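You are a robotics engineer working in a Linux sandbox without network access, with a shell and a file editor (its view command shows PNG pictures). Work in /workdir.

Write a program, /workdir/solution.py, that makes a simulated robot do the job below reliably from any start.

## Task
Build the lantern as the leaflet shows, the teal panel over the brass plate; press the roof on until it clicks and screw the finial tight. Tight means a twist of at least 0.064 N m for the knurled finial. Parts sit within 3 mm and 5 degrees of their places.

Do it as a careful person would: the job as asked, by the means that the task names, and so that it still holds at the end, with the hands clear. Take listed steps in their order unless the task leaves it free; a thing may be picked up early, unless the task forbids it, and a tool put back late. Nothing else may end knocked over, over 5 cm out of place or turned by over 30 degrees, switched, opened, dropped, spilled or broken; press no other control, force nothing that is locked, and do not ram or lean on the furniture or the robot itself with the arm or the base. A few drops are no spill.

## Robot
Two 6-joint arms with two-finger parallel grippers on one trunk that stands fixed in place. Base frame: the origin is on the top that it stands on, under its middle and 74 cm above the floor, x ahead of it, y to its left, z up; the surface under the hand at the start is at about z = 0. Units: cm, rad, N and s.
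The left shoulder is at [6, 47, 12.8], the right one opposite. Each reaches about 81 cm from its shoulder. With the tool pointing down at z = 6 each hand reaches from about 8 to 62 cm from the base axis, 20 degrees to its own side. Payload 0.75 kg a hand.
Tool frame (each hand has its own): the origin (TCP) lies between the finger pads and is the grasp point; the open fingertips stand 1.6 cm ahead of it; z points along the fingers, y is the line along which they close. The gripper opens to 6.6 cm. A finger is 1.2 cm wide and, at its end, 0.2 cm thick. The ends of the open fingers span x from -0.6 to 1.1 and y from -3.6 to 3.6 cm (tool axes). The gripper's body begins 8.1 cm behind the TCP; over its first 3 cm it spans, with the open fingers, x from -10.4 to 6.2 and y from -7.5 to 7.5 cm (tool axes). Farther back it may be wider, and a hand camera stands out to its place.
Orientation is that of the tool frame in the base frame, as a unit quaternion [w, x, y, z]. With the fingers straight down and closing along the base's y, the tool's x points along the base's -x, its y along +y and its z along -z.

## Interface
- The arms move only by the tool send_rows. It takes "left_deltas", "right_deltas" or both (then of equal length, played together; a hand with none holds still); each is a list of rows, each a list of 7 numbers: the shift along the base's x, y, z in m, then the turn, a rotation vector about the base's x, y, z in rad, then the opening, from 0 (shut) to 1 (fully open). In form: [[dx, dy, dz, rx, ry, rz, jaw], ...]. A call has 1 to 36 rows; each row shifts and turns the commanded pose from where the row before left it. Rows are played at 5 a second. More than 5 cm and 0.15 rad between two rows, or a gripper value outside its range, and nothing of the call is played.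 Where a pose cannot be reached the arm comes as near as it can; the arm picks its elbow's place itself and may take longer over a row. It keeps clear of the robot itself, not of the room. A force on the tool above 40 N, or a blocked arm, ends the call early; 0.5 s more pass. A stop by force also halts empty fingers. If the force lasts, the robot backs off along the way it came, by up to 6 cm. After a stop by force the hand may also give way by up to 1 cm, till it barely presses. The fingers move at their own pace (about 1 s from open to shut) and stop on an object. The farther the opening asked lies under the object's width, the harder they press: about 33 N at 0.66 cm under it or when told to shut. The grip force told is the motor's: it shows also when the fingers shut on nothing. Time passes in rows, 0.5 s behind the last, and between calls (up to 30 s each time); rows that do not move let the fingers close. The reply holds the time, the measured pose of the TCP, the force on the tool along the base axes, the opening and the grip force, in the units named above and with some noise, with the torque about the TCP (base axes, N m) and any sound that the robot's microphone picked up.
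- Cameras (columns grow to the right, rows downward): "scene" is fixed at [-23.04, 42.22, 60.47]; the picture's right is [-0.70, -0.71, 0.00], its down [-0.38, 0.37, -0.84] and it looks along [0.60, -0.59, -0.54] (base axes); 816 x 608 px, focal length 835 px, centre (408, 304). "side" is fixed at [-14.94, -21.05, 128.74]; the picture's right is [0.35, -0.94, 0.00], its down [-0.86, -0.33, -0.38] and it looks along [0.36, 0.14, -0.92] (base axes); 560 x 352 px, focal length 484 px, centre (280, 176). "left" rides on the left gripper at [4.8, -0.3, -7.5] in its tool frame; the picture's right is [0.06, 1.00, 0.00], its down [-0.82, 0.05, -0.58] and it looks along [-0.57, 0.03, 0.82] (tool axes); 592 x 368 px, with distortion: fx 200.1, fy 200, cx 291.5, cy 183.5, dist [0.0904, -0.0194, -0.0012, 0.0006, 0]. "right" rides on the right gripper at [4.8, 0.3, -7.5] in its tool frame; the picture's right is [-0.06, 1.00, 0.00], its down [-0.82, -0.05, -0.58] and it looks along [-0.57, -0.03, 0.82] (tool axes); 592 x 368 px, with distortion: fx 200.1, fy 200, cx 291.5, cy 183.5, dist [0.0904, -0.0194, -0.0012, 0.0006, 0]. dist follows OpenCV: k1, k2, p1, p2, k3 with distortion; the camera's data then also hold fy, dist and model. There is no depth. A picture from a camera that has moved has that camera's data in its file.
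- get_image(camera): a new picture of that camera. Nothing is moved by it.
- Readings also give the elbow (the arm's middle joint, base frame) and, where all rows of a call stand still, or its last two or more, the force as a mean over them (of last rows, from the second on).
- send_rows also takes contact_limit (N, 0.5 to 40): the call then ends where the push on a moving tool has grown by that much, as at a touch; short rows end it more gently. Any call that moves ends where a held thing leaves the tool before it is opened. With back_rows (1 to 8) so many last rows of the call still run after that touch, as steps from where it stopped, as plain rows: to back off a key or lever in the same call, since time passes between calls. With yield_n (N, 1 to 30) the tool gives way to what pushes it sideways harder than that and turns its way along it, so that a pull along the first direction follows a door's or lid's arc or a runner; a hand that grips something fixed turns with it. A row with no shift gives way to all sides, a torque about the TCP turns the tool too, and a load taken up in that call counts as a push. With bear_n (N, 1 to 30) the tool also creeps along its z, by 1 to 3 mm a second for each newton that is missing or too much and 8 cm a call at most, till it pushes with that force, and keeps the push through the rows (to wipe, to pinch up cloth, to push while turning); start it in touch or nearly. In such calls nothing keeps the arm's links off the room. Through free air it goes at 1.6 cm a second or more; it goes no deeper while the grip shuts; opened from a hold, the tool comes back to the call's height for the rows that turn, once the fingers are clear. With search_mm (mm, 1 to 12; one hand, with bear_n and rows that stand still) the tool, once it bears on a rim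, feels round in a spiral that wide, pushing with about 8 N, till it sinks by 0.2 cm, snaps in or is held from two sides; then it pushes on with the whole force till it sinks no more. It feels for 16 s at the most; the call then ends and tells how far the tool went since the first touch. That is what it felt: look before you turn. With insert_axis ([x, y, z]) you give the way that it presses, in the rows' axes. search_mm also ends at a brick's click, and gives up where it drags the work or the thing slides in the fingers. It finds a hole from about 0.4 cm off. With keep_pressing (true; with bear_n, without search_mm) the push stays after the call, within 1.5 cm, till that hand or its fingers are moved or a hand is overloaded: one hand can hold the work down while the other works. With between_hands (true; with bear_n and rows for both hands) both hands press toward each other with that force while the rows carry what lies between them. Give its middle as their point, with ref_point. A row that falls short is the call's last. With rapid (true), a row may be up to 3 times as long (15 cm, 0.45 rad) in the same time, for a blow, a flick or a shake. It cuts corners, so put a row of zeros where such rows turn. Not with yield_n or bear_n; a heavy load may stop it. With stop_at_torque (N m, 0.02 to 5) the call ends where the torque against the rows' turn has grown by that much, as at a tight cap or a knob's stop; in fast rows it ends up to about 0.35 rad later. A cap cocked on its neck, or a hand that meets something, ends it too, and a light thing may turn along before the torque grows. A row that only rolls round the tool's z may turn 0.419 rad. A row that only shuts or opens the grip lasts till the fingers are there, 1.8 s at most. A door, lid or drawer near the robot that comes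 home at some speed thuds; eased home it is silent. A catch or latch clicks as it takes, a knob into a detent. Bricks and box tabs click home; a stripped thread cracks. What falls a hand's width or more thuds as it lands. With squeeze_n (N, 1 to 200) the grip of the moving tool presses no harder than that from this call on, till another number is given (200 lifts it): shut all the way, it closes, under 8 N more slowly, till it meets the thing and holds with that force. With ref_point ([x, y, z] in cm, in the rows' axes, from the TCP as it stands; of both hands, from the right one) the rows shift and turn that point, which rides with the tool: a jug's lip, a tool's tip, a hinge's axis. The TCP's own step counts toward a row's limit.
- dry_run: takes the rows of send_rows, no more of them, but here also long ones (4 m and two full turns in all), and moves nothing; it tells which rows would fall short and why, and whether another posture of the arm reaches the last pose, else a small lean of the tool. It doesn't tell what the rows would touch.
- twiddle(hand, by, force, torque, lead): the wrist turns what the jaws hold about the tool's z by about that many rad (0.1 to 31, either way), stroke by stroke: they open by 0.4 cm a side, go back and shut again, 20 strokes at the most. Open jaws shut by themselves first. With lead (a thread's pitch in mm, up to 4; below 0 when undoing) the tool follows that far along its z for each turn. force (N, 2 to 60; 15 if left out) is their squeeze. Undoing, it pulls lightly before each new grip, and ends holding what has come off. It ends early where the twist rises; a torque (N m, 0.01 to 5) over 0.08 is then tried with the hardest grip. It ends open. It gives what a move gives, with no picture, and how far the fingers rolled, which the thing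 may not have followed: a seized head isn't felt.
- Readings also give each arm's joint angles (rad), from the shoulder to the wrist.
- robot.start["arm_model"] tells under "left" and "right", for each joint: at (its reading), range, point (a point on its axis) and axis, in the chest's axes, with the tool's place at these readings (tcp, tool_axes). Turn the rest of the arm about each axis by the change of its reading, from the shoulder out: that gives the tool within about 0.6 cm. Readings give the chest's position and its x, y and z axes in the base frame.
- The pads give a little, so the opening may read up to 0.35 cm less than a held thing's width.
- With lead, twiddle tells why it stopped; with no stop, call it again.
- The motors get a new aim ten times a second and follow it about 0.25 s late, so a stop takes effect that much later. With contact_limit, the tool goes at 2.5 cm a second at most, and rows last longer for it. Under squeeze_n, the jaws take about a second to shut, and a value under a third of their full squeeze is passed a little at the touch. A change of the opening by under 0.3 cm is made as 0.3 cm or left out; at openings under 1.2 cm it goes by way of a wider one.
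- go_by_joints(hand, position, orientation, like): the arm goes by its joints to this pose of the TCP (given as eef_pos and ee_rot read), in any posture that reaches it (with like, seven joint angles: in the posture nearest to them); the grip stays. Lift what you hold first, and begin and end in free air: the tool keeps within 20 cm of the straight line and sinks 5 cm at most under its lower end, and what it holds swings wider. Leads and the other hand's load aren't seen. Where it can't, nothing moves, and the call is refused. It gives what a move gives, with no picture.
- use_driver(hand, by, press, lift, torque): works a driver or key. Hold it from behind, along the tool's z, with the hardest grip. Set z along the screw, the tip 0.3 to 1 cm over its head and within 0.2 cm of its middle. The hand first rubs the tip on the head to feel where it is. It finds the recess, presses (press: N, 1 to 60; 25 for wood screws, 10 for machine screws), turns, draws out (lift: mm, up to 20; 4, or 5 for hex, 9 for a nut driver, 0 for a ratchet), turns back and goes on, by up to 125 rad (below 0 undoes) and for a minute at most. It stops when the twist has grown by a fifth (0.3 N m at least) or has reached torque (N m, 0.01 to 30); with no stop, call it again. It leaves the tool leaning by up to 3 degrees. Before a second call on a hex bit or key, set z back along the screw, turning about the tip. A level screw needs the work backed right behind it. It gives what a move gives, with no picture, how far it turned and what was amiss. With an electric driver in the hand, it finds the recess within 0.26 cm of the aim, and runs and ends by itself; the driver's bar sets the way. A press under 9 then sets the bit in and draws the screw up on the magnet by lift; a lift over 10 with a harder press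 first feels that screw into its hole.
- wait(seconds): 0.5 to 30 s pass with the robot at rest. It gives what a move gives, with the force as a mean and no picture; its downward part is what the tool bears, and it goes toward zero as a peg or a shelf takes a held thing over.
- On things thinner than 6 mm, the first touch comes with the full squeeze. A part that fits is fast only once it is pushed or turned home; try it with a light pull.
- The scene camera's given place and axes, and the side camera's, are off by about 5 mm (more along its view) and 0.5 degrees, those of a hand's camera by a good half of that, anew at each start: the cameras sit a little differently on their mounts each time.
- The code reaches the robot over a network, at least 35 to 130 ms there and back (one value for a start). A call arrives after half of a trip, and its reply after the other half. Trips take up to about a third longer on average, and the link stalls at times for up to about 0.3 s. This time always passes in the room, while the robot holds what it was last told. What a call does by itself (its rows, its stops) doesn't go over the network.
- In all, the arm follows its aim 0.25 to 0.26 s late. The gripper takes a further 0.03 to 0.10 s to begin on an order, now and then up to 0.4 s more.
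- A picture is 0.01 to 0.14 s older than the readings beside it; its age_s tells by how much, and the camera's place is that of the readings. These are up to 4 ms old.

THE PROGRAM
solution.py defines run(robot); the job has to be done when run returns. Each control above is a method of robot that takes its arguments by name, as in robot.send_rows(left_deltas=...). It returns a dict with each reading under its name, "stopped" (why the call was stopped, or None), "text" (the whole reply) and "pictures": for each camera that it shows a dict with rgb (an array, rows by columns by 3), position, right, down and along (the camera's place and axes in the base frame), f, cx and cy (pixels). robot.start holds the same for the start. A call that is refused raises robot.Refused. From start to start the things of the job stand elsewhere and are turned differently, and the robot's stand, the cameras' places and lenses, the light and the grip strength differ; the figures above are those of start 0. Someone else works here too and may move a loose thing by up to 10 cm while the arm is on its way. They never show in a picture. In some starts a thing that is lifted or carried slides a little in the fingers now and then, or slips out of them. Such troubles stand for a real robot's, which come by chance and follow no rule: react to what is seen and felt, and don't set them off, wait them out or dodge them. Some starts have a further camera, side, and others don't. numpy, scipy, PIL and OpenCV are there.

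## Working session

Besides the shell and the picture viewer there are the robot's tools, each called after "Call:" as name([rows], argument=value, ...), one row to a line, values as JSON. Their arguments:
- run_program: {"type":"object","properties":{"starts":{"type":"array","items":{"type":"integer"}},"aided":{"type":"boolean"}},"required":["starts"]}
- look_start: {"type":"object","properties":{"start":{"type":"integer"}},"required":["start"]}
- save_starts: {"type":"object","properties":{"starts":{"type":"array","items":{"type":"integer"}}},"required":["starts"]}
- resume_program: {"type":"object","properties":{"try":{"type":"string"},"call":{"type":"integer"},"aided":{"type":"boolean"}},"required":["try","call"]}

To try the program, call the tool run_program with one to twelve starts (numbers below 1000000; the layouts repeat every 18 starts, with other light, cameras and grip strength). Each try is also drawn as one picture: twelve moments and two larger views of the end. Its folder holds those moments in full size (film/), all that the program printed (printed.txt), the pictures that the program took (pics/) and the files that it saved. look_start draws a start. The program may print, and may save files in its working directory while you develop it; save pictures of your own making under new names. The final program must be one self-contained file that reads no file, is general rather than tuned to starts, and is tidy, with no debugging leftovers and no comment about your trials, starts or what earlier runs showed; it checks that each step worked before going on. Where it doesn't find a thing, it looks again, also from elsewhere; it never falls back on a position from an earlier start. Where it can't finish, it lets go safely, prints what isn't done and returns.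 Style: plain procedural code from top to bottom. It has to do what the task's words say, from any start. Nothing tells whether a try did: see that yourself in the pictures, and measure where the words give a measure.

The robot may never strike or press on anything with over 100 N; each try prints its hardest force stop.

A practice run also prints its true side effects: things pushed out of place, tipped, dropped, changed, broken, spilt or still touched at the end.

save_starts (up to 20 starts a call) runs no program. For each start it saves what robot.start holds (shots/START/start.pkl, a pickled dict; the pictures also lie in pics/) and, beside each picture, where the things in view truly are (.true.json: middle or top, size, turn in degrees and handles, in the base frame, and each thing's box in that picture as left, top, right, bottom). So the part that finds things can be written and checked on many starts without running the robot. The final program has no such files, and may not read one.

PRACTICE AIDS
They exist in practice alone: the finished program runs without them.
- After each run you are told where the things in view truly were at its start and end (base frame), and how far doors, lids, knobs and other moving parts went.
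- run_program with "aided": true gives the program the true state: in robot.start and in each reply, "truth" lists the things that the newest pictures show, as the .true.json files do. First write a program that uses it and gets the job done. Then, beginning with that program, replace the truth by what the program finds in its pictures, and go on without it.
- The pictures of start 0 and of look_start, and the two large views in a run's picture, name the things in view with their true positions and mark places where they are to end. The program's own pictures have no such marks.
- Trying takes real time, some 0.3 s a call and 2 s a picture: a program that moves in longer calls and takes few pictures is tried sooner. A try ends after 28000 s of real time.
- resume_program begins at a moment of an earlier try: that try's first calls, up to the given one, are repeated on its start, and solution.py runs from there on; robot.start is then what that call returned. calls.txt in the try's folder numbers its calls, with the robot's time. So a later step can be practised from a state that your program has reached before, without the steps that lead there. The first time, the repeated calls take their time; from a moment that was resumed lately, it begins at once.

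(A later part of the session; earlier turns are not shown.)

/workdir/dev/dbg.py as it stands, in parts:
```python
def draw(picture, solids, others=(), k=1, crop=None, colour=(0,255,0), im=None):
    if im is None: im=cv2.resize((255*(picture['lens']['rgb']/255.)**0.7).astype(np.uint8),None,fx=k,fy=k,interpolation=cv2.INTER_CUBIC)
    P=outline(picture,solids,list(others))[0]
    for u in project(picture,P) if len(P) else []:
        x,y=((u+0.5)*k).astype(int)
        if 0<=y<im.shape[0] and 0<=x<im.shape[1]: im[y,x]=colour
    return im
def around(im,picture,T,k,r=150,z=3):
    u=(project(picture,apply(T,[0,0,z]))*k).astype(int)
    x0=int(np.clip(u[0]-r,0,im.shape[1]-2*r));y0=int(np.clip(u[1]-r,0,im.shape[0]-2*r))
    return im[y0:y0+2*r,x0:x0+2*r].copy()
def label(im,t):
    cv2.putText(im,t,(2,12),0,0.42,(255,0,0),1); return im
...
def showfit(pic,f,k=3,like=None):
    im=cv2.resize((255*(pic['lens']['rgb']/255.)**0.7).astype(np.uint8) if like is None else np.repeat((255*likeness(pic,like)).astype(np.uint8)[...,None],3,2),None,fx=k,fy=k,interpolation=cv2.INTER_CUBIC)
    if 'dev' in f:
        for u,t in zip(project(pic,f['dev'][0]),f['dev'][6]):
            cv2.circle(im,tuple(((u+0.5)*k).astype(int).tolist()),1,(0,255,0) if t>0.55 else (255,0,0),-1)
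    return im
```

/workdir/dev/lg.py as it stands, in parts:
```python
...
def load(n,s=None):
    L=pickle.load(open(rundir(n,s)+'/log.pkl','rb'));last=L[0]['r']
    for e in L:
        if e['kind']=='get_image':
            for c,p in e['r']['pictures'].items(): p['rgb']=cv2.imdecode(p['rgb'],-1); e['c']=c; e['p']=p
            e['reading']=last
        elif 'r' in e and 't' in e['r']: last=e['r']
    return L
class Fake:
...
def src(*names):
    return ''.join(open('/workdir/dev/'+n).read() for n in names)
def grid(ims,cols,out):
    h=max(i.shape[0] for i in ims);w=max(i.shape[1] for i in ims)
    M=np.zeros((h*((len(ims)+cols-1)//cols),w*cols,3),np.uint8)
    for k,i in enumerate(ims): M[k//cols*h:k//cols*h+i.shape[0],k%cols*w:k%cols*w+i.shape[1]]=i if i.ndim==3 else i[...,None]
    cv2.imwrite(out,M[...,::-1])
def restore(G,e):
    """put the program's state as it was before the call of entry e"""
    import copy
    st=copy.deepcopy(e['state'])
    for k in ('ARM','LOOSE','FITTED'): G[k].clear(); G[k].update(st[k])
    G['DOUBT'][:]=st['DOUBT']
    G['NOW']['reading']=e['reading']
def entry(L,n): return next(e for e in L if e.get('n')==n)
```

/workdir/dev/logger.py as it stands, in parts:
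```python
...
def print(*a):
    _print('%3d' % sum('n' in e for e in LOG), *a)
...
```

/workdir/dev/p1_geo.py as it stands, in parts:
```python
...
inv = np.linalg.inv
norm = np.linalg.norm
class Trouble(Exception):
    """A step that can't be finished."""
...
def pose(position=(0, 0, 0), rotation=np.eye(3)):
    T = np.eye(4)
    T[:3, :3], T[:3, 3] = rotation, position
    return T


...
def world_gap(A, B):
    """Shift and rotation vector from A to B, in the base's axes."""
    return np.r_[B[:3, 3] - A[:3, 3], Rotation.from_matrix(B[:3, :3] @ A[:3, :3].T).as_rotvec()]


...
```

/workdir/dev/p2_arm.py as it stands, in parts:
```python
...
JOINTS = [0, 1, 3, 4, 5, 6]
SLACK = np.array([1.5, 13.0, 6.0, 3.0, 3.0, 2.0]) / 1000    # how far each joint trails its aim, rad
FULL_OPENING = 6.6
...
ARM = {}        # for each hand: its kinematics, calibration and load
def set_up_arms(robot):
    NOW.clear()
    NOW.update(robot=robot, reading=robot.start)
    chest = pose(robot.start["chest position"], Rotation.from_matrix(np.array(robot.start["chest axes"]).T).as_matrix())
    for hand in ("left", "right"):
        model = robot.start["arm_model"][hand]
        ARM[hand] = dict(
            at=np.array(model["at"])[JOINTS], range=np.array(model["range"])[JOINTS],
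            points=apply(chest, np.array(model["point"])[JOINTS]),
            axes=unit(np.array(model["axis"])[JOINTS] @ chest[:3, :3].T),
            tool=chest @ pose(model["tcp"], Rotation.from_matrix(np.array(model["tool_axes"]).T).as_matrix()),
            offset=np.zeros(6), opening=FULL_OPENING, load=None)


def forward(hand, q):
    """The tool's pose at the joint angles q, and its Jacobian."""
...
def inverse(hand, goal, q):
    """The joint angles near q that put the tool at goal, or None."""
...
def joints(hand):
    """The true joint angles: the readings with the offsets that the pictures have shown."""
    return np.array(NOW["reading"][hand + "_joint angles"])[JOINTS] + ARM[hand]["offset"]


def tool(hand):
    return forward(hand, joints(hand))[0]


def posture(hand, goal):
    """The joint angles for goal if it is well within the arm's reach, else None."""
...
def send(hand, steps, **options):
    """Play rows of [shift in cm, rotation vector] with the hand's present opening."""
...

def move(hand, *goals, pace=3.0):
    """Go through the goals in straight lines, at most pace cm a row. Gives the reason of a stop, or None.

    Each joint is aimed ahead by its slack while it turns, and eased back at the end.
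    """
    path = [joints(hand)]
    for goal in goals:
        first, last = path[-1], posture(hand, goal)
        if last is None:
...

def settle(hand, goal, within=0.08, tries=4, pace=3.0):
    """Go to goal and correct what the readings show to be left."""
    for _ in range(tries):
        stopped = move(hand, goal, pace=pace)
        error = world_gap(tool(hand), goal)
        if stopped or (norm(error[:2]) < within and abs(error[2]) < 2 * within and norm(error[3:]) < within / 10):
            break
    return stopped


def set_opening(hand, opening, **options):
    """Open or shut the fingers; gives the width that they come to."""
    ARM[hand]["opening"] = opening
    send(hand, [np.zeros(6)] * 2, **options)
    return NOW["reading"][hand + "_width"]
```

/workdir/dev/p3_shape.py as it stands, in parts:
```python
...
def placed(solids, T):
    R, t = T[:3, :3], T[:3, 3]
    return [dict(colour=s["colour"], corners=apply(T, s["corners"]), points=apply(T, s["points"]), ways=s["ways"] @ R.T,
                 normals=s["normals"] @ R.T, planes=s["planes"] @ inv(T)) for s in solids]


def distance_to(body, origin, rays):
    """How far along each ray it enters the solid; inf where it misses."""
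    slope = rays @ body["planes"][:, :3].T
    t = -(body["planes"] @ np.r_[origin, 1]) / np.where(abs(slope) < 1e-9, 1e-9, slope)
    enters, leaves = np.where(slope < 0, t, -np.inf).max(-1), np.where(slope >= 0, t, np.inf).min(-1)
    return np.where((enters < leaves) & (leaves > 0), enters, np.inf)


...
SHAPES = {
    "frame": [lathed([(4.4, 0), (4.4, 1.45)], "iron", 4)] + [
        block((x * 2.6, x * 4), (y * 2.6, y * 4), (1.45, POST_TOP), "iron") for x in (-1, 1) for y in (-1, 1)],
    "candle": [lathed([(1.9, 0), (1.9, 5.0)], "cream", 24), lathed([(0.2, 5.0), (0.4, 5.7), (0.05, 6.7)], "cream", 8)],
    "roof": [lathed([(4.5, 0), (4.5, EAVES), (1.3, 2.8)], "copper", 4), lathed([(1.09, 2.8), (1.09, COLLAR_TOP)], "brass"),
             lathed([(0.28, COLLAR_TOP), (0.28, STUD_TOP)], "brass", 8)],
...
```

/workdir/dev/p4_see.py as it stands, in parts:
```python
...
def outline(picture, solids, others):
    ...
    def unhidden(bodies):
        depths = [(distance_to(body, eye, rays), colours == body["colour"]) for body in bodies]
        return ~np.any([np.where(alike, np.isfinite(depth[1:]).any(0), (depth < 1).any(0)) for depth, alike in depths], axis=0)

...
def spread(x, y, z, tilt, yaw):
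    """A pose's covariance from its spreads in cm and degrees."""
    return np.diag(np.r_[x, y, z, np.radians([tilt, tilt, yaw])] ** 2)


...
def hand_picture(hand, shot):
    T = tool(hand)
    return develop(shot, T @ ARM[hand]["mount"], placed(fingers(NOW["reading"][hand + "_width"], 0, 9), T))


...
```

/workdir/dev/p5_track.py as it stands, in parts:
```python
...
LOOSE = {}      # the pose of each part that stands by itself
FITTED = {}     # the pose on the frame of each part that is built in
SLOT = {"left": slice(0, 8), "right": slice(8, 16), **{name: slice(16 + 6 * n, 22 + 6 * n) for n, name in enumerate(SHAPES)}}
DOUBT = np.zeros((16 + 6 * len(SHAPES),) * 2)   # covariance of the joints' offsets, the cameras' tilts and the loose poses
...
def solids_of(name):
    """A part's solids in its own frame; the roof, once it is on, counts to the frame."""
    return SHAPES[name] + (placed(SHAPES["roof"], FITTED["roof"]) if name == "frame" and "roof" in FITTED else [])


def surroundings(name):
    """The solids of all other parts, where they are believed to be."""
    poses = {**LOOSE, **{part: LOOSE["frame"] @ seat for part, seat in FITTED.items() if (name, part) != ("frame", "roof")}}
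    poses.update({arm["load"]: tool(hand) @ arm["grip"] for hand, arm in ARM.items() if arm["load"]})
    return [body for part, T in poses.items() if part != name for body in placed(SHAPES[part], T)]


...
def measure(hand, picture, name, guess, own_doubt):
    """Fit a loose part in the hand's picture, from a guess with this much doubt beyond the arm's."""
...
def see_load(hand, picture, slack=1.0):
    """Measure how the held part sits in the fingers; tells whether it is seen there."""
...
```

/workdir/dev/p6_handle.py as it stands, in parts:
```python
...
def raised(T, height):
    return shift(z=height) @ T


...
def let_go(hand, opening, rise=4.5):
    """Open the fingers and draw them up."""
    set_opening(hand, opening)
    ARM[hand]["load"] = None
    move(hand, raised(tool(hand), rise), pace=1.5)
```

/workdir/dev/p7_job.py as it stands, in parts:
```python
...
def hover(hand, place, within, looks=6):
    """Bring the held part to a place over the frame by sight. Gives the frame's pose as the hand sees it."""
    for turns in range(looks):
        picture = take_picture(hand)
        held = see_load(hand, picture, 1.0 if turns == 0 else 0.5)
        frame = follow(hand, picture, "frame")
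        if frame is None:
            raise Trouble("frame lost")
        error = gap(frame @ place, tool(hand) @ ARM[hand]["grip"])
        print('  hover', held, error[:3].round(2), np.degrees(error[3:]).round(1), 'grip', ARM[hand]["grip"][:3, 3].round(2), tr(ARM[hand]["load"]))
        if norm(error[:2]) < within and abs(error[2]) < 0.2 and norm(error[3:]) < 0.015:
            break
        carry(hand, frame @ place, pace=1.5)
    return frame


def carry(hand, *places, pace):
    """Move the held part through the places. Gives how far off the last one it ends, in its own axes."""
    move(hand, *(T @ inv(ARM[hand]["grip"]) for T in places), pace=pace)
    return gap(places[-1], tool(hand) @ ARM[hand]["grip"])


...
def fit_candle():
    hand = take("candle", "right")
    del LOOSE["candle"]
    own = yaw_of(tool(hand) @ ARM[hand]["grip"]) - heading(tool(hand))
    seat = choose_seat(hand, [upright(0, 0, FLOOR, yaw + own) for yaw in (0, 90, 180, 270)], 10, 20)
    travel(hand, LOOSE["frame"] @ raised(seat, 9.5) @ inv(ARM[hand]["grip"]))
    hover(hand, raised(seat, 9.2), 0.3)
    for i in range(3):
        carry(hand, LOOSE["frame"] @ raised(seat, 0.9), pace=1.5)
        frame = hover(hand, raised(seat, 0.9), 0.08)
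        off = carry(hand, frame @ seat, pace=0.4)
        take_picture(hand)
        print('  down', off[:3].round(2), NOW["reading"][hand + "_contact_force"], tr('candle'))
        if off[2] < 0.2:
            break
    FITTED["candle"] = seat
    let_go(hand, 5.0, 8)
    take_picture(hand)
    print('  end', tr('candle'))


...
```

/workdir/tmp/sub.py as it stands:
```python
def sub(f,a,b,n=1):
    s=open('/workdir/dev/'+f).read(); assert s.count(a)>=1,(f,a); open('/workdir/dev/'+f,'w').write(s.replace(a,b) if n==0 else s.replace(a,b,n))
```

```bash
cd /workdir && cat > tmp/g3.py <<'E'
# usage: g3.py run start calls... : frame fit and load overlay
import sys; sys.path.insert(0,'dev')
from lg import *
exec(src('p1_geo.py','p2_arm.py','p3_shape.py','p4_see.py','p5_track.py','dbg.py'))
L=load(int(sys.argv[1]),sys.argv[2])
set_up_arms(Fake(L[0]['r']))
ims=[]
for n in map(int,sys.argv[3:]):
    e=entry(L,n); restore(globals(),e); h=e['c']
    pic=hand_picture(h,e['p'])
    if ARM[h]['load']: print('load',see_load(h,pic),ARM[h]['grip'][:3,3])
    f=measure(h,pic,'frame',LOOSE['frame'],DOUBT[SLOT['frame'],SLOT['frame']]+spread(.25,.25,0,0,1.5))
    print(n,round(f['share'],2),round(f['shown'],2),f['pose'][:3,3],LOOSE['frame'][:3,3],np.degrees(ARM[h]['offset']))
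    im=showfit(pic,f,3)
    if ARM[h]['load']: draw(pic,placed(SHAPES[ARM[h]['load']],tool(h)@ARM[h]['grip']),[],3,im=im,colour=(0,0,255))
    ims.append(label(around(im,pic,f['pose'],3,240,6),str(n)))
grid(ims,4,'tmp/a.png')
E
python tmp/g3.py 11 7 112 114 118 120 122 124 141 143
```

```text
load True [0.58 0.03 7.67]
112 0.88 0.5 [15.75  0.78 -0.06] [15.9   0.65 -0.05] [-2.55 -0.47 -0.4   6.7   1.3  -0.33]
load True [0.35 0.13 7.7 ]
114 0.8 0.53 [15.89  0.7  -0.08] [15.87  0.64 -0.04] [-2.56 -0.45 -0.48  6.69  1.26 -0.24]
load True [0.54 0.14 7.65]
118 0.82 0.54 [15.82  0.68 -0.01] [15.87  0.64 -0.04] [-2.56 -0.44 -0.5   6.69  1.25 -0.24]
load True [0.32 0.15 7.71]
120 0.81 0.52 [15.9   0.75 -0.06] [15.87  0.64 -0.04] [-2.57 -0.42 -0.51  6.69  1.24 -0.23]
load True [0.43 0.14 7.66]
122 0.83 0.53 [15.91  0.62 -0.07] [15.87  0.64 -0.04] [-2.57 -0.42 -0.51  6.69  1.24 -0.23]
load True [0.32 0.15 7.69]
124 0.83 0.48 [15.8   0.81  0.03] [15.87  0.64 -0.04] [-2.57 -0.42 -0.51  6.69  1.24 -0.23]
load True [0.44 0.02 7.57]
141 0.85 0.36 [15.5   0.61 -0.12] [15.58  0.61 -0.05] [-2.6  -0.42 -0.47  6.69  1.21 -0.25]
load True [0.51 0.02 7.56]
143 0.75 0.52 [15.58  0.57 -0.06] [15.56  0.62 -0.05] [-2.61 -0.47 -0.46  6.66  1.23 -0.23]
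```

View /workdir/tmp/a.png

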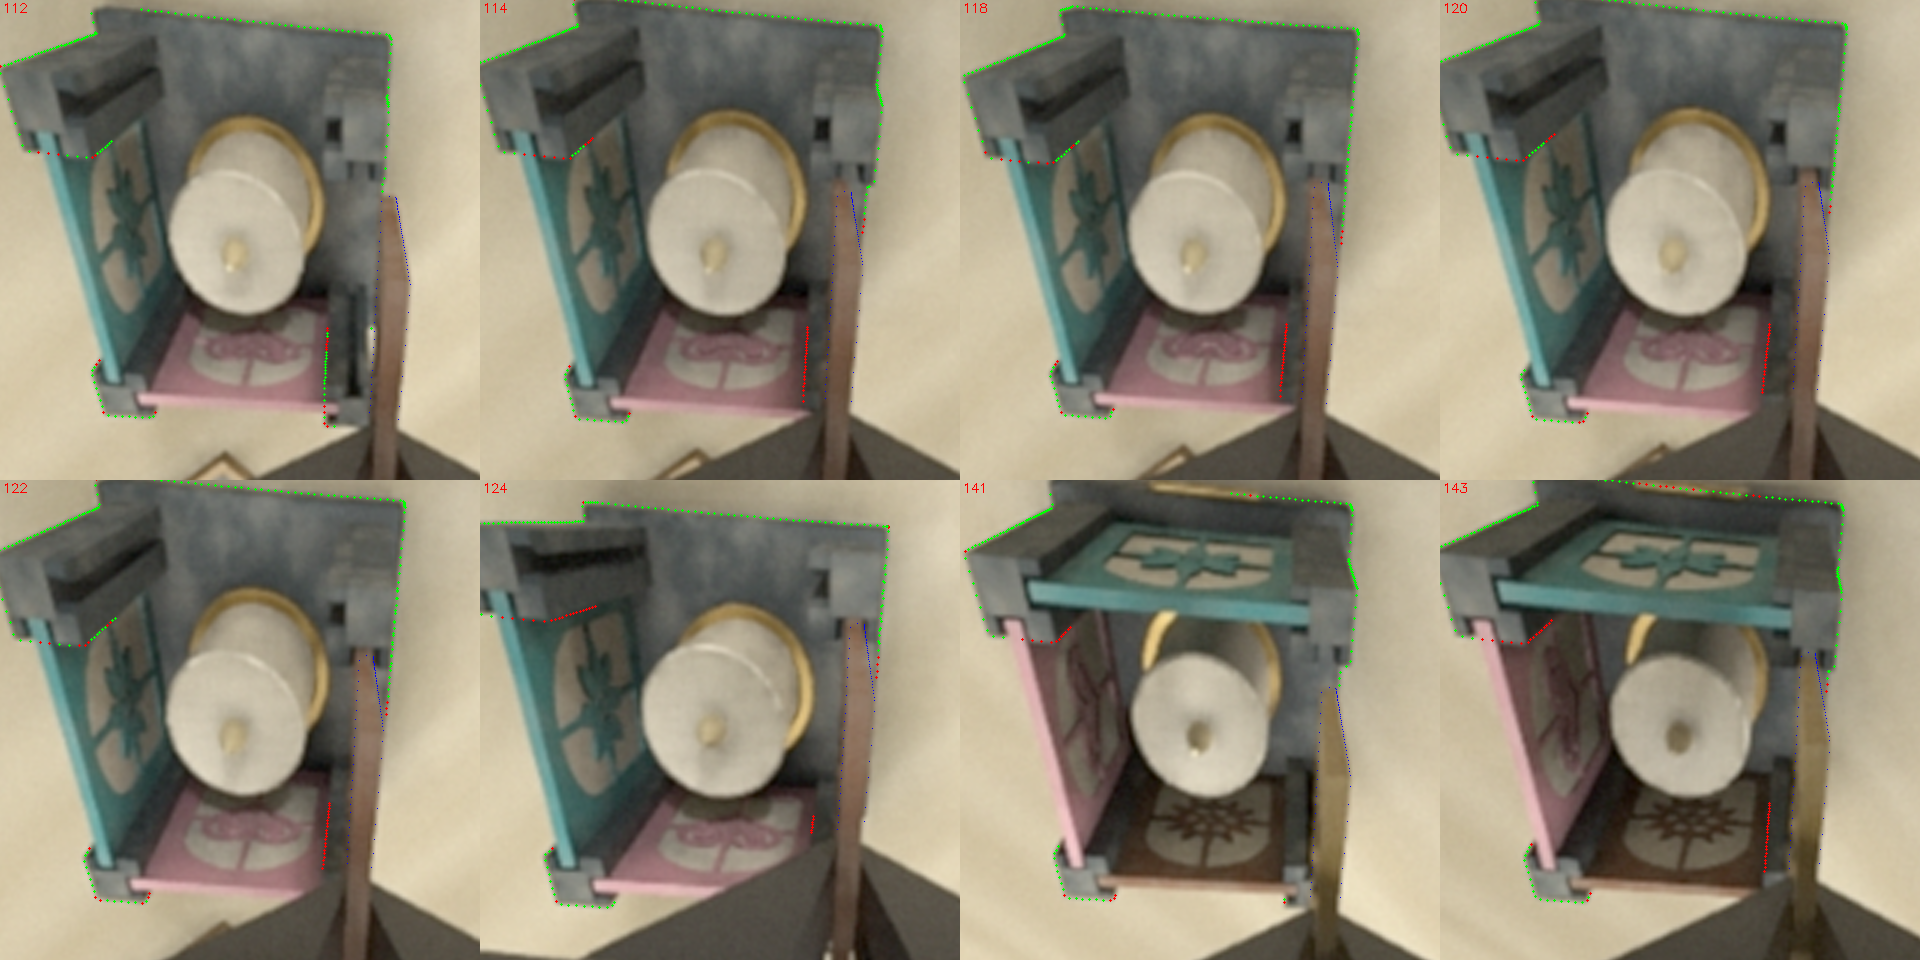

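```bash
cd /workdir && cat > tmp/h1.py <<'E'
import sys; sys.path.insert(0,'dev')
from lg import *
exec(src('p1_geo.py','p2_arm.py'))
L=load(int(sys.argv[1]),sys.argv[2]); S=L[0]['r']
set_up_arms(Fake(S))
def rp(r,h):
    w,x,y,z=r[h+'_ee_rot']; return pose(r[h+'_eef_pos'],Rotation.from_quat([x,y,z,w]).as_matrix())
h=sys.argv[3]
C=rp(S,h); q0=np.array(S[h+'_joint angles'])[JOINTS]
print(world_gap(forward(h,q0)[0],C)); prev=q0
for e in L:
    if e['kind']!='send_rows': continue
    rows=e['args'].get(h+'_deltas')
    if not rows: continue
    q=np.array(e['r'][h+'_joint angles'])[JOINTS]
    A=[]
    for r in rows:
        C=pose(C[:3,3]+100*np.array(r[:3]),Rotation.from_rotvec(r[3:6]).as_matrix()@C[:3,:3]); A.append(C)
    a=inverse(h,C,q); b=inverse(h,A[-2],q) if len(A)>1 else a
    f=lambda v:' '.join('%5.0f'%x for x in 1000*v)
    print('%3d %-9s dq %s | aim-q %s | lead-q %s'%(e['n'],e['where'][-3][:9],f(q-prev),f(a-q),f(b-q)),e['r']['stopped'] or '')
    prev=q
E
python tmp/h1.py 11 7 left | awk 'NR<50'
```

```text
[-0.06 -0.07 -0.04 -0.    0.   -0.  ]
  2 travel    dq   463   337    68   -98  -410  -227 | aim-q     5     8   -20    -7     6     8 | lead-q     6    21   -26   -10     3     6 
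  4 line_up   dq     5    22   -19   -14   -14    10 | aim-q     5     3   -18    -6     5     5 | lead-q     7    16   -24    -9     2     6 
  6 settle    dq     2    25    80     2  -114    -1 | aim-q     3     5   -15    -7     7     3 | lead-q     3    18    -9    -4     4     1 
  7 settle    dq     0     3     2    -3     0     0 | aim-q     1     6   -17    -5     9     1 | lead-q    -1    19   -17    -8    12    -1 
  8 take      dq     0     0     0     0     0     0 | aim-q     1     6   -17    -5     9     1 | lead-q     1     6   -17    -5     9     1 
  9 set_frame dq     0    -2   -42     0    63    -2 | aim-q     1   -13   -18    -5     9     3 | lead-q     1   -26   -24    -5    12     3 
 10 set_frame dq   230   -82    88    -7   -26    87 | aim-q     1   -14    -8    -3     3     3 | lead-q     2   -27    -2    -6     1     5 
 11 settle    dq     4     7    59     5   -70     4 | aim-q    -3    -1   -13    -4     1     1 | lead-q    -1    12    -7    -1    -2     3 
 12 settle    dq    -4    11    -2    -5    -3    -2 | aim-q    -2     4   -19     0     3     0 | lead-q    -3    16   -24    -3    -0    -2 
 13 let_go    dq     0     0    -2     0     0     0 | aim-q    -2     4   -17     0     3     0 | lead-q    -2     4   -17     0     3     0 
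 14 let_go    dq     0   -28   -97     1   132    -4 | aim-q    -2   -10   -13    -1     5     4 | lead-q    -2   -22   -19    -1     8     4 
 15 travel    dq   -50  -213   270    28   -57  -839 | aim-q     5    -8     2   -11   -11    11 | lead-q     3   -21     8    -8   -14     9 
 17 travel    dq     8     0    21   -22   -23    10 | aim-q     7    -6     1   -15   -12    18 | lead-q     9     7     7   -18   -15    20 
 19 travel    dq  -513  -473   122   -13   342   281 | aim-q     8     3     1    -9    -6    10 | lead-q     7   -10    -4   -12    -3    12 
 42 travel    dq   273   155  -136    25    -8  -509 | aim-q    13    -2     7   -19   -16    13 | lead-q    14    11     1   -16   -19    11 
 44 travel    dq  -302   267  -290   -12    15  -308 | aim-q     7    -7     9   -14   -19    11 | lead-q     6     6     3   -17   -16     9 
 46 travel    dq    61  -535   496     0    32    67 | aim-q    24   -10    20   -16   -18    24 | lead-q    26   -23    26   -17   -15    26 
 48 travel    dq  -283   685  -288    12  -369  -220 | aim-q     7    -6     7   -19   -23    17 | lead-q     5     7     1   -16   -26    15 
 50 line_up   dq    42   -47    93     5   -26    54 | aim-q    12   -16    11   -20   -21    23 | lead-q    13   -29    17   -17   -24    25 
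 52 line_up   dq     7    -8     0     0    -2     5 | aim-q     8   -17    11   -17   -19    17 | lead-q     9   -30    11   -14   -19    15 
 54 settle    dq    -5    22    59     3   -87    -7 | aim-q     9    -3     8   -18   -24    18 | lead-q     7    10    15   -15   -27    16 
 55 settle    dq     0    14     0     0    -7    -2 | aim-q    10    -3     5   -18   -21    19 | lead-q    11    10    -1   -18   -24    17 
 56 take      dq     0     0     0     0     0     0 | aim-q    10    -3     5   -18   -21    19 | lead-q    10    -3     5   -18   -21    19 
 57 fit_panel dq     0   -24   -44    -1    79     0 | aim-q    10   -12     3   -17   -21    19 | lead-q    10   -24    -3   -20   -18    21 
 58 travel    dq   893   263  -661  -136   270  1611 | aim-q     1     8   -18    -1     6     3 | lead-q     2    21   -24    -3     9     4 
 60 carry     dq    -5   -15    68    28   -80    -5 | aim-q    -0   -16    -5     3     1     1 | lead-q    -2   -29     1     6    -3    -0 
 62 carry     dq     2   -14     0     7     5     0 | aim-q    -2   -18    -6    -0     2     1 | lead-q    -2   -30    -7     3     5     1 
 64 carry     dq    -2    -2    -4     0     5    -2 | aim-q    -3   -16    -5    -2    -2     2 | lead-q    -4   -16   -11    -5     1    -0 
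 66 carry     dq    -2     0    34    -4   -33     2 | aim-q    -1   -16    -9    -0     1     2 | lead-q    -1    -3    -2    -3    -2     4 
 68 carry     dq     2    -9     7     2    -3     4 | aim-q     4   -16    -3    -1     1     4 | lead-q     5   -28     2     2    -2     6 
 70 carry     dq   -45   110  -130    89   126   -60 | aim-q     2     0   -14    -0     3     7 | lead-q     1    13   -19     3     6     5 
 72 carry     dq     0    42   144     0  -184     4 | aim-q     1     4   -16    -1     8     3 | lead-q    -1    17   -10    -1     5     3 
 74 let_go    dq     0     2     0    -2     0     0 | aim-q     1     2   -16     1     8     3 | lead-q     1     2   -16     1     8     3 
 75 let_go    dq     1   -11  -109     2   131     0 | aim-q    -0   -11   -19    -1    12     4 | lead-q    -0   -23   -26    -1    15     4 
 77 travel    dq  -713  -584   810    31  -204 -1426 | aim-q     7    -4     7   -13   -20    12 | lead-q     6   -16    12   -16   -23    10 
 79 line_up   dq   111   -67   145   -52  -107   141 | aim-q    12     1     6   -20   -20    24 | lead-q    13   -12    12   -23   -23    26 
 81 settle    dq    11    49    63   -18  -118    11 | aim-q     9     3     6   -17   -19    24 | lead-q    10    16    12   -20   -22    26 
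 82 take      dq     0     0     0     2     0     0 | aim-q     9     3     6   -19   -19    24 | lead-q     9     3     6   -19   -19    24 
 83 fit_panel dq     0   -36   -47     4    92    -4 | aim-q     9    -2     3   -20   -21    23 | lead-q     9   -15    -2   -17   -18    21 
 84 travel    dq   553   836 -1475  -100   772  2774 | aim-q    -7   -21    16    19   -20     3 | lead-q    -5    -7     9    16   -16     5 
 86 carry     dq     0   -51   124    14   -98    19 | aim-q    -4   -32    12    11   -17     1 | lead-q    -2   -45    17    14   -20     3 
 88 carry     dq     5   -10     2   -12    -3     2 | aim-q    -5   -40    13    16   -17     0 | lead-q    -4   -52    18    13   -20     2 
 90 carry     dq     2    -4    -4    -2     5     0 | aim-q    -6   -41    17    16   -18     1 | lead-q    -5   -53    15    13   -14     3 
 92 carry     dq    -2   -16    46     4   -35     3 | aim-q    -5   -35    15    14   -19     2 | lead-q    -7   -47    20    17   -21     4 
 94 carry     dq     7     0    -6    -6     0     5 | aim-q    -6   -18     3    17   -14     4 | lead-q    -4    -5    -1    14   -11     6 
 96 carry     dq   -68   -80   225   124  -204   -36 | aim-q    -5   -27     6    16   -13    -8 | lead-q    -7   -40    11    20   -15   -10 
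 98 carry     dq     0    -3   171    -3  -184   -11 | aim-q    -5   -12     2    18   -15    -9 | lead-q    -3    -0     9    15   -18   -11 
100 let_go    dq     0     0     0     3    -3     0 | aim-q    -5   -12     2    15   -12    -9 | lead-q    -5   -12     2    15   -12    -9 
```

```bash
cd /workdir && cat > tmp/h2.py <<'E'
import sys; sys.path.insert(0,'dev')
from lg import *
from scipy.optimize import least_squares
exec(src('p1_geo.py','p2_arm.py'))
def rp(r,h):
    w,x,y,z=r[h+'_ee_rot']; return pose(r[h+'_eef_pos'],Rotation.from_quat([x,y,z,w]).as_matrix())
def data(L,h):
    S=L[0]['r']; set_up_arms(Fake(S))
    C=rp(S,h); prev=np.array(S[h+'_joint angles'])[JOINTS]; D=[]
    for e in L:
        if e['kind']!='send_rows': continue
        rows=e['args'].get(h+'_deltas')
        if not rows: continue
        q=np.array(e['r'][h+'_joint angles'])[JOINTS]; A=[C]
        for r in rows:
            C=pose(C[:3,3]+100*np.array(r[:3]),Rotation.from_rotvec(r[3:6]).as_matrix()@C[:3,:3]); A.append(C)
        if abs(np.array(rows)[:,:6]).max()>0 and len(rows)>2:
            T=rp(e['r'],h); J=forward(h,q)[1]
            s=np.sign(np.round(np.linalg.solve(J,world_gap(A[-1],A[-2])),4))
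            D.append(dict(n=e['n'],w=e['where'][-3],q=q,dq=q-prev,T=T,J=J,C=A[-1],Lead=A[-2],s=s,F=e['r'][h+'_contact_force'],load=e['state']['ARM'][h]['load']))
        prev=q
    return D
def lag(d,p,key):
    C=pose(d[key][:3,3]+p[:3],d[key][:3,:3]@Rotation.from_rotvec(p[3:6]).as_matrix())
    return np.linalg.solve(d['J'],world_gap(d['T'],C))
if __name__=='__main__':
    L=load(int(sys.argv[1]),sys.argv[2]); h=sys.argv[3]; D=data(L,h)
    print('start rot',L[0]['r'][h+'_ee_rot'],L[0]['r'][h+'_eef_pos'])
    res=lambda p:np.concatenate([(lag(d,p,'Lead')-p[6:12]*d['s']-p[12:18])*(abs(d['dq'])>0.01)*1000 for d in D]+[p[12:18]*300])
    p=least_squares(res,np.zeros(18),loss='soft_l1',f_scale=2,x_scale=np.r_[1,1,1,[.01]*15]).x
    print('D',p[:3],p[3:6]*1000,'slack',p[6:12]*1000,'sag',p[12:]*1000)
    f=lambda v:' '.join('%5.0f'%x for x in 1000*v)
    for d in D[:int(sys.argv[4])]:
        print('%3d %-7s dq %s | aim %s | lead %s'%(d['n'],d['w'][:7],f(d['dq']),f(lag(d,p,'C')),f(lag(d,p,'Lead'))))
E
python tmp/h2.py 11 7 left 44; python tmp/h2.py 11 7 right 0;python tmp/h2.py 10 1 right 0; python tmp/h2.py 10 1 left 0
```

```text
start rot [-0.004, 0.001, 1.0, 0.003] [33.71, 24.73, 27.89]
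D [-0.06  0.03  0.59] [ 10.08 -13.57   0.51] slack [ 1.94 19.35  9.09  2.92  4.45  2.3 ] sag [  0.72 -20.79  -4.03   0.84  -2.49   0.84]
  2 travel  dq   463   337    68   -98  -410  -227 | aim     4   -10   -12    -5     0     5 | lead     6     3   -18    -8    -3     3
  4 line_up dq     5    22   -19   -14   -14    10 | aim     4   -16    -8    -3    -3     1 | lead     5    -4   -14    -6    -6     3
  6 settle  dq     2    25    80     2  -114    -1 | aim     1   -14    -7    -4    -1    -2 | lead     1    -1    -1    -1    -4    -4
  7 settle  dq     0     3     2    -3     0     0 | aim    -0   -12    -8    -2     1    -2 | lead    -2     1    -7    -5     4    -5
  9 set_fra dq     0    -2   -42     0    63    -2 | aim    -1   -34    -8    -2     0     0 | lead    -1   -48   -13    -2     3     0
 10 set_fra dq   230   -82    88    -7   -26    87 | aim     1   -34     1    -0    -4     0 | lead     2   -47     7    -3    -7     2
 11 settle  dq     4     7    59     5   -70     4 | aim    -1   -19    -5    -1    -4     1 | lead     0    -7     2     2    -7     3
 12 settle  dq    -4    11    -2    -5    -3    -2 | aim    -3   -15   -10     3    -3    -1 | lead    -4    -2   -15     0    -7    -3
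 14 let_go  dq     0   -28   -97     1   132    -4 | aim    -1   -28    -6    -0    -1     1 | lead    -1   -41   -11    -0     2     1
 15 travel  dq   -50  -213   270    28   -57  -839 | aim    -0   -21    -2     2    -4     1 | lead    -2   -33     4     6    -7    -2
 17 travel  dq     8     0    21   -22   -23    10 | aim     0   -20    -2     0    -5     5 | lead     2    -7     4    -3    -8     7
 19 travel  dq  -513  -473   122   -13   342   281 | aim     1    -8   -11     2     2     1 | lead    -0   -21   -17    -1     5     3
 42 travel  dq   273   155  -136    25    -8  -509 | aim     3   -10    -8    -2    -3     1 | lead     5     3   -13     1    -6    -1
 44 travel  dq  -302   267  -290   -12    15  -308 | aim    -1   -11    -8     2    -3    -1 | lead    -3     2   -14    -1     0    -3
 46 travel  dq    61  -535   496     0    32    67 | aim     8   -12    -1     1     1     7 | lead    10   -25     5     1     4     8
 48 travel  dq  -283   685  -288    12  -369  -220 | aim    -3   -16    -2     1    -6     1 | lead    -5    -2    -8     4    -9    -1
 50 line_up dq    42   -47    93     5   -26    54 | aim     1   -26     2    -0    -3     5 | lead     3   -39     8     3    -6     7
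 52 line_up dq     7    -8     0     0    -2     5 | aim    -2   -27     3     3    -4    -2 | lead    -1   -41     3     6    -4    -4
 54 settle  dq    -5    22    59     3   -87    -7 | aim     1   -14    -0    -0    -5    -1 | lead    -1    -2     6     3    -8    -3
 55 settle  dq     0    14     0     0    -7    -2 | aim    -1   -15    -2     3    -4    -2 | lead     1    -2    -8     3    -7    -4
 57 fit_pan dq     0   -24   -44    -1    79     0 | aim     0   -20    -7     1    -1    -0 | lead     0   -34   -13    -2     2     2
 58 travel  dq   893   263  -661  -136   270  1611 | aim     1    -8   -13    -1    -1     2 | lead     2     5   -19    -4     2     3
 60 carry   dq    -5   -15    68    28   -80    -5 | aim     0   -33     3     3    -8     0 | lead    -1   -46    10     6   -12    -2
 62 carry   dq     2   -14     0     7     5     0 | aim     0   -32     1    -0    -7     0 | lead     0   -46     2     3    -4     0
 64 carry   dq    -2    -2    -4     0     5    -2 | aim    -1   -32     1    -2   -10    -2 | lead    -3   -32    -5    -5    -7    -4
 66 carry   dq    -2     0    34    -4   -33     2 | aim    -1   -32    -2    -1    -6     3 | lead    -1   -19     4    -4    -9     5
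 68 carry   dq     2    -9     7     2    -3     4 | aim     4   -32     4    -2    -8     4 | lead     6   -45    10     1   -11     6
 70 carry   dq   -45   110  -130    89   126   -60 | aim     2   -15    -9     1    -2     3 | lead     1    -2   -14     4     0     2
 72 carry   dq     0    42   144     0  -184     4 | aim     3   -15    -4    -2    -4     5 | lead     1    -3     2    -2    -7     5
 75 let_go  dq     1   -11  -109     2   131     0 | aim     1   -31    -8     1     2     5 | lead     1   -44   -13     1     5     5
 77 travel  dq  -713  -584   810    31  -204 -1426 | aim    -2   -14    -2     4    -3    -5 | lead    -4   -26     3     1    -6    -7
 79 line_up dq   111   -67   145   -52  -107   141 | aim    -0   -13    -2     0    -4    -0 | lead     1   -26     4    -3    -7     1
 81 settle  dq    11    49    63   -18  -118    11 | aim    -1   -14     0     4    -5    -1 | lead     0    -1     6     1    -8     1
 83 fit_pan dq     0   -36   -47     4    92    -4 | aim    -0   -17    -2     1    -7    -0 | lead    -0   -31    -8     4    -4    -2
 84 travel  dq   553   836 -1475  -100   772  2774 | aim     0   -16    -8     1     0     1 | lead     2    -2   -15    -2     4     2
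 86 carry   dq     0   -51   124    14   -98    19 | aim     3   -33    -4    -5     1     1 | lead     4   -47     3    -2    -3     3
 88 carry   dq     5   -10     2   -12    -3     2 | aim     2   -40    -1    -2     0     0 | lead     3   -54     6    -5    -3     2
 90 carry   dq     2    -4    -4    -2     5     0 | aim     1   -43     3    -2    -4     1 | lead     3   -57     4    -5    -1     3
 92 carry   dq    -2   -16    46     4   -35     3 | aim     1   -36     1    -4    -2     3 | lead    -1   -49     7    -1    -5     5
 94 carry   dq     7     0    -6    -6     0     5 | aim     1   -18   -15    -1     6     4 | lead     2    -5   -20    -4     8     6
 96 carry   dq   -68   -80   225   124  -204   -36 | aim     2   -33    -2    -2    -2     0 | lead     1   -47     5     1    -5    -2
 98 carry   dq     0    -3   171    -3  -184   -11 | aim     2   -20    -2     3    -4     1 | lead     4    -8     5    -0    -8    -1
101 let_go  dq     0    -9  -115     0   140    -5 | aim     2   -30    -7    -2    -3     3 | lead     2   -44   -12    -2    -0     4
103 travel  dq  -839  -229   377   -12  -117 -3088 | aim     0   -16    -7     2    -2     0 | lead    -1    -3   -13    -1     1    -2
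start rot [-0.004, -0.002, 1.0, -0.006] [28.87, -2.49, 22.92]
D [-0.29 -0.06  1.03] [-19.16 -12.25  -4.51] slack [ 1.99 14.18 11.25  1.05  3.98  2.33] sag [  6.51 -17.69  -1.69  -0.58  -4.26  -0.17]
start rot [-0.004, -0.001, 1.0, -0.005] [27.49, -9.24, 27.2]
D [-0.01 -0.02  0.72] [-20.07 -13.42   0.11] slack [ 3.01 19.32  7.26 -0.09  2.75  3.44] sag [  0.15 -14.65  -9.41   0.43  -2.19   0.22]
start rot [-0.003, 0.001, 1.0, 0.004] [31.14, 16.95, 23.19]
D [ 0.38 -0.22  1.  ] [  5.75 -24.79  -3.75] slack [1.36 9.85 3.   2.22 2.68 4.82] sag [ -1.92  -7.94 -21.8   -6.27  -4.44   0.08]
```

```bash
cd /workdir && cat > tmp/h3.py <<'E'
import sys; sys.path.insert(0,'tmp')
from h2 import *
import pickle,os
if not os.path.exists('tmp/H.pkl'):
    H={}
    for n,s in [(9,i) for i in range(1,9)]+[(11,7),(10,1)]:
        L=load(n,s)
        for e in L:
            e.setdefault('where',['?']*3); e.setdefault('state',dict(ARM=dict(left=dict(load=None),right=dict(load=None))))
        for h in ('left','right'):
            D=data(L,h)
            for d in D:
                q=d['q']; d['lever']=d['J'][2]/50; d['up']=np.sin(q[1])
            H[n,s,h]=D
    pickle.dump(H,open('tmp/H.pkl','wb'))
H=pickle.load(open('tmp/H.pkl','rb'))
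def feats(d,j):
    g=d['lever'][j]; s=d['s'][j]
    return np.array([g,s,s*abs(g),d['up']*(j==1),s*d['up']*(j==1)]) if j in(1,2) else np.array([0,s,0,0,0])
for key,D in H.items():
    A=[];y=[];js=[]
    for d in D:
        if d['w'] in('carry',): continue
        l=lag(d,np.zeros(6),'Lead')*1000; Ji=np.linalg.inv(d['J']); M=-np.c_[Ji[:,:3]*1000,Ji[:,3:]@d['C'][:3,:3]]
        for j in range(6):
            if abs(d['dq'][j])>0.012 and d['s'][j]==np.sign(d['dq'][j]):
                r=np.zeros(36); r[:6]=M[j]; r[6+5*j:11+5*j]=feats(d,j); A.append(r); y.append(l[j]); js.append(j)
    A=np.array(A);y=np.array(y);js=np.array(js); w=np.ones(len(y))
    P=np.ones(36)*0.02; P[[14,15]]=5; P[[13,18]]=0.3
    for it in range(8):
        p=np.linalg.solve((A.T*w)@A+np.diag(P**2),(A.T*w)@y); r=y-A@p; w=1/(1+(r/3)**2)
    print(key,len(D),'D',p[:3].round(1),p[3:6].round(0),'sh',p[11:14].round(1),'el',p[16:19].round(1),'sl',p[[7,22,27,32]].round(1),'mad',np.array([1.48*np.median(abs(r[js==j])) for j in range(6)]).round(1))
E
python tmp/h3.py
```

```text
(9, 1, 'left') 18 D [-0.  -0.   0.7] [ 13. -13.  -0.] sh [19.4 11.9  5.6] el [20.8 10.   0. ] sl [ 2.8 -1.1  0.3  4.2] mad [ 2.6 11.6  9.3  1.9  2.3  2.5]
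(9, 1, 'right') 24 D [-0.1 -0.2  1. ] [-18. -10.   3.] sh [28.8 10.5 11.3] el [ 0.6  6.6 -0.5] sl [2.8 1.1 3.6 2.5] mad [2.  2.2 4.7 2.9 3.4 2.2]
(9, 2, 'left') 18 D [ 0.1 -0.1  0.5] [ 17. -12.  -0.] sh [17.2 10.1 12.7] el [18.2  7.8  0.1] sl [1.7 2.3 2.3 4.5] mad [2.4 3.4 3.1 1.6 2.8 3.7]
(9, 2, 'right') 24 D [-0.  -0.1  0.7] [-13. -10.   0.] sh [28.9  7.9 15.4] el [ 3.4  9.9 -0.7] sl [3.6 0.  4.1 2.3] mad [1.6 1.7 2.2 nan 3.2 1.9]
(9, 3, 'left') 18 D [-0.2  0.1  0.7] [  9. -10.   1.] sh [25.2 16.8  3.5] el [9.2 8.7 0.2] sl [5.3 3.9 6.3 3.3] mad [2.  0.8 4.1 1.4 2.  2. ]
(9, 3, 'right') 24 D [ 0.  -0.1  1. ] [-18. -14.   0.] sh [20.7 16.2  2.4] el [14.7  7.9 -0.4] sl [1.5 4.3 4.7 3.6] mad [1.7 2.4 2.6 2.1 2.  3.6]
(9, 4, 'left') 18 D [-0.3  0.1  0.8] [13. -9.  2.] sh [18.5 10.7  6.3] el [16.9  9.5  0.2] sl [4.3 5.5 4.4 3.1] mad [3.1 5.2 5.5 0.3 1.7 1.7]
(9, 4, 'right') 24 D [-0.2 -0.2  1. ] [-18. -15.   1.] sh [26.5  7.6 12.8] el [ 4.2  6.6 -0.3] sl [3.6 1.8 2.8 1.1] mad [2.  2.4 9.1 2.5 6.4 2.3]
(9, 5, 'left') 18 D [-0.1  0.1  0.6] [ 13. -11.  -0.] sh [27.8 13.4  7.2] el [ 3.9  7.5 -1.1] sl [ 2.1 -0.6  3.   3.1] mad [1.3 2.  3.7 3.5 1.3 2.8]
(9, 5, 'right') 24 D [-0.2 -0.1  1.3] [-20. -11.   1.] sh [31.5 10.2  9.9] el [-0.4 10.1  0.2] sl [ 2.5 -0.4  4.4  3.6] mad [1.4 1.8 3.4 4.8 2.8 2.1]
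(9, 6, 'left') 17 D [-0.1  0.2  1.1] [ 15. -15.  -1.] sh [29.9  9.5 13. ] el [7.2 8.6 0.6] sl [1.7 3.9 1.4 2.6] mad [1.5 3.2 6.5 2.4 3.5 2.8]
(9, 6, 'right') 24 D [-0.1 -0.3  0.9] [-15. -16.  -2.] sh [20.9 15.4 -0.2] el [11.6  6.6 -0.2] sl [ 4.4 13.3  2.9  4. ] mad [1.9 2.  3.  0.  3.  1.8]
(9, 7, 'left') 18 D [-0.   0.   0.6] [ 12. -11.   0.] sh [22.3  9.9  8.5] el [ 9.4  7.5 -0.8] sl [1.8 0.4 2.  4.5] mad [1.6 3.5 4.6 2.7 1.  2.4]
(9, 7, 'right') 24 D [-0.1 -0.2  1.1] [-21. -10.   2.] sh [25.6  8.  13.7] el [8.4 7.3 0. ] sl [2.5 3.4 1.7 2.1] mad [1.  3.2 5.6 1.2 2.8 2.3]
(9, 8, 'left') 18 D [-0.   0.   0.8] [  8. -20.  -1.] sh [29.9  8.7 10.3] el [-0.1  7.2 -0.4] sl [2.6 1.2 3.2 3.4] mad [0.7 2.8 2.5 3.8 3.8 2.1]
(9, 8, 'right') 23 D [-0.1 -0.3  1.3] [-19. -14.  -1.] sh [31.5  6.1 15.3] el [3.  8.7 0.8] sl [2.9 5.3 5.5 5. ] mad [1.2 3.  4.  1.1 3.1 2.4]
(11, 7, 'left') 65 D [-0.   0.   0.6] [ 11. -13.   0.] sh [23.7  8.8 11.7] el [10.1  7.4  2.4] sl [2.3 1.8 4.6 2.2] mad [1.7 2.6 2.8 2.  1.9 2.3]
(11, 7, 'right') 12 D [-0.1 -0.1  1.1] [-20. -11.   3.] sh [23.1 10.6  7.8] el [10.6 10.3 -1.5] sl [2.7 1.6 3.4 2.8] mad [0.5 2.8 2.6 1.2 2.1 3. ]
(10, 1, 'left') 4 D [ 0.3 -0.5  0.4] [17. -3. -1.] sh [-18.5  15.    0. ] el [44.9 15.8  0. ] sl [ 1.8 -1.3 -4.2  5.3] mad [1.8 2.4 0.7 0.  0.6 0.2]
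(10, 1, 'right') 14 D [ 0.  -0.   0.8] [-20. -14.   1.] sh [18.2  8.9 12.9] el [21.2  7.5  1. ] sl [3.  0.2 2.9 4.6] mad [0.9 2.2 5.4 0.9 2.2 2.3]
numpy/_core/fromnumeric.py:3860: RuntimeWarning: Mean of empty slice.
  return _methods._mean(a, axis=axis, dtype=dtype,
numpy/_core/_methods.py:144: RuntimeWarning: invalid value encountered in scalar divide
  ret = ret.dtype.type(ret / rcount)
```

```bash
cd /workdir
python - <<'E'
exec(open('/workdir/tmp/sub.py').read())
s=open('/workdir/dev/p2_arm.py').read()
a=s.index('def move('); b=s.index('def settle(')
s=s[:a]+'''def softness(hand, q):
    """How far each joint's aim has to lie above it to bear the arm, and how far ahead of it to turn it (rad)."""
    levers = forward(hand, q)[1][2] / 50
    return np.array([0, 0.025, 0.009, 0, 0, 0]) * levers, SLACK + np.array([0, 0.011, 0, 0, 0, 0]) * abs(levers)


def move(hand, *goals, pace=3.0, free=True):
    """Go through the goals in straight lines, at most pace cm a row. Gives the reason of a stop, or None.

    Each joint is aimed ahead by its slack while it turns, and eased back at the end. Where the way isn't free,
    what a joint falls short by is kept as its lag, which the next move takes back.
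    """
    arm, path = ARM[hand], [joints(hand)]
    for goal in goals:
        first, last = path[-1], posture(hand, goal)
        if last is None:
            raise Trouble(f"the {hand} arm doesn't reach {np.round(goal[:3, 3], 1)}")
        start = forward(hand, first)[0]
        way = goal[:3, 3] - start[:3, 3]
        angle = max(norm(world_gap(start, goal)[3:]), abs(last[5] - first[5]) - abs(last[0] - first[0]))
        count = int(np.ceil(max(norm(way) / pace, angle / min(0.1, pace / 12), 1)))
        for s in np.arange(1, count + 1) / count:
            q = first + s * (last - first)
            straight = inverse(hand, pose(start[:3, 3] + s * way, forward(hand, q)[0][:3, :3]), q)
            path.append(q if straight is None else straight)
    sag, slack = softness(hand, path[0])
    aims, lead, anchor = [path[0] + sag + arm["lag"]], np.zeros(6), path[0]
    for q in path[1:]:
        sag, slack = softness(hand, q)
        moving = abs(q - anchor) > 0.0005 + slack / 20
        lead, anchor = np.where(moving, np.sign(q - anchor), lead), np.where(moving, q, anchor)
        if len(aims) == 1:
            aims.append(path[0] + sag + lead * slack)
        aims.append(q + sag + lead * slack)
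    aims += [aims[-1], path[-1] + sag]
    poses = [forward(hand, q - arm["offset"])[0] for q in aims]
    steps = []
    for A, B in zip(poses, poses[1:]):
        whole = world_gap(A, B)
        parts = int(max(norm(whole[:3]) / 4.9, norm(whole[3:]) / 0.148)) + 1
        steps += [whole / parts] * parts
    stopped = send(hand, steps)
    arm["lag"] = (path[-1] - joints(hand)) * (not stopped)
    if free:
        arm["lag"] = np.where(abs(joints(hand) - path[0]) > 0.0025, 0, np.clip(arm["lag"], -slack, slack))
    return stopped


'''+s[b:]
s=s.replace("SLACK = np.array([1.5, 13.0, 6.0, 3.0, 3.0, 2.0]) / 1000 ","SLACK = np.array([2.0, 8.0, 8.0, 2.0, 3.3, 2.3]) / 1000 ")
s=s.replace("offset=np.zeros(6), opening","offset=np.zeros(6), lag=np.zeros(6), opening")
open('/workdir/dev/p2_arm.py','w').write(s)
sub('p5_track.py','''    """A part's solids in its own frame; the roof, once it is on, counts to the frame."""
    return SHAPES[name] + (placed(SHAPES["roof"], FITTED["roof"]) if name == "frame" and "roof" in FITTED else [])
''','''    """A part's solids in its own frame; what is built in counts to the frame."""
    return SHAPES[name] + [body for part, seat in FITTED.items() if name == "frame" for body in placed(SHAPES[part], seat)]
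''')
sub('p5_track.py','if (name, part) != ("frame", "roof")}}','if name != "frame"}}')
sub('p4_see.py','''        depths = [(distance_to(body, eye, rays), colours == body["colour"]) for body in bodies]''','''        depths = [(distance_to(body, eye, rays), (colours == body["colour"]) | (colours == "iron")) for body in bodies]''')
sub('p7_job.py','''    move(hand, *(T @ inv(ARM[hand]["grip"]) for T in places), pace=pace)''','''    move(hand, *(T @ inv(ARM[hand]["grip"]) for T in places), pace=pace, free=free)''')
sub('p7_job.py','def carry(hand, *places, pace):','def carry(hand, *places, pace, free=False):')
sub('p7_job.py','carry(hand, frame @ place, pace=1.5)','carry(hand, frame @ place, pace=1.5, free=True)')
sub('p7_job.py','raised(seat, 0.9), pace=1.5)','raised(seat, 0.9), pace=1.5, free=True)')
sub('p6_handle.py','''    set_opening(hand, opening)
    ARM[hand]["load"] = None''','''    if abs(ARM[hand]["lag"]).max() > 0.008:
        move(hand, tool(hand))
    set_opening(hand, opening)
    ARM[hand]["load"] = None''')
E
python tmp/g3.py 11 7 59 87 112 120 124 129 141 143
```

```text
load True [0.37 0.09 7.81]
59 0.87 0.85 [16.02  0.67  0.03] [16.06  0.57 -0.05] [-2.45 -0.41 -0.63  6.65  1.63 -0.11]
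load True [ 0.36 -0.    7.76]
87 0.8 0.92 [15.91  0.63 -0.06] [15.89  0.64 -0.05] [-2.56 -0.52 -0.36  6.64  1.31 -0.32]
load True [0.58 0.03 7.67]
112 0.87 0.82 [15.73  0.76 -0.05] [15.9   0.65 -0.05] [-2.55 -0.47 -0.4   6.7   1.3  -0.33]
load True [0.32 0.15 7.71]
120 0.86 0.84 [15.88  0.73 -0.06] [15.87  0.64 -0.04] [-2.57 -0.42 -0.51  6.69  1.24 -0.23]
load True [0.32 0.15 7.69]
124 0.81 0.82 [15.78  0.78  0.  ] [15.87  0.64 -0.04] [-2.57 -0.42 -0.51  6.69  1.24 -0.23]
129 0.91 0.91 [15.55  0.59 -0.01] [15.87  0.64 -0.04] [-2.57 -0.42 -0.51  6.69  1.24 -0.23]
load True [0.44 0.02 7.57]
141 0.8 0.79 [15.47  0.6  -0.1 ] [15.58  0.61 -0.05] [-2.6  -0.42 -0.47  6.69  1.21 -0.25]
load True [0.51 0.02 7.56]
143 0.77 0.85 [15.55  0.57 -0.05] [15.56  0.62 -0.05] [-2.61 -0.47 -0.46  6.66  1.23 -0.23]
```

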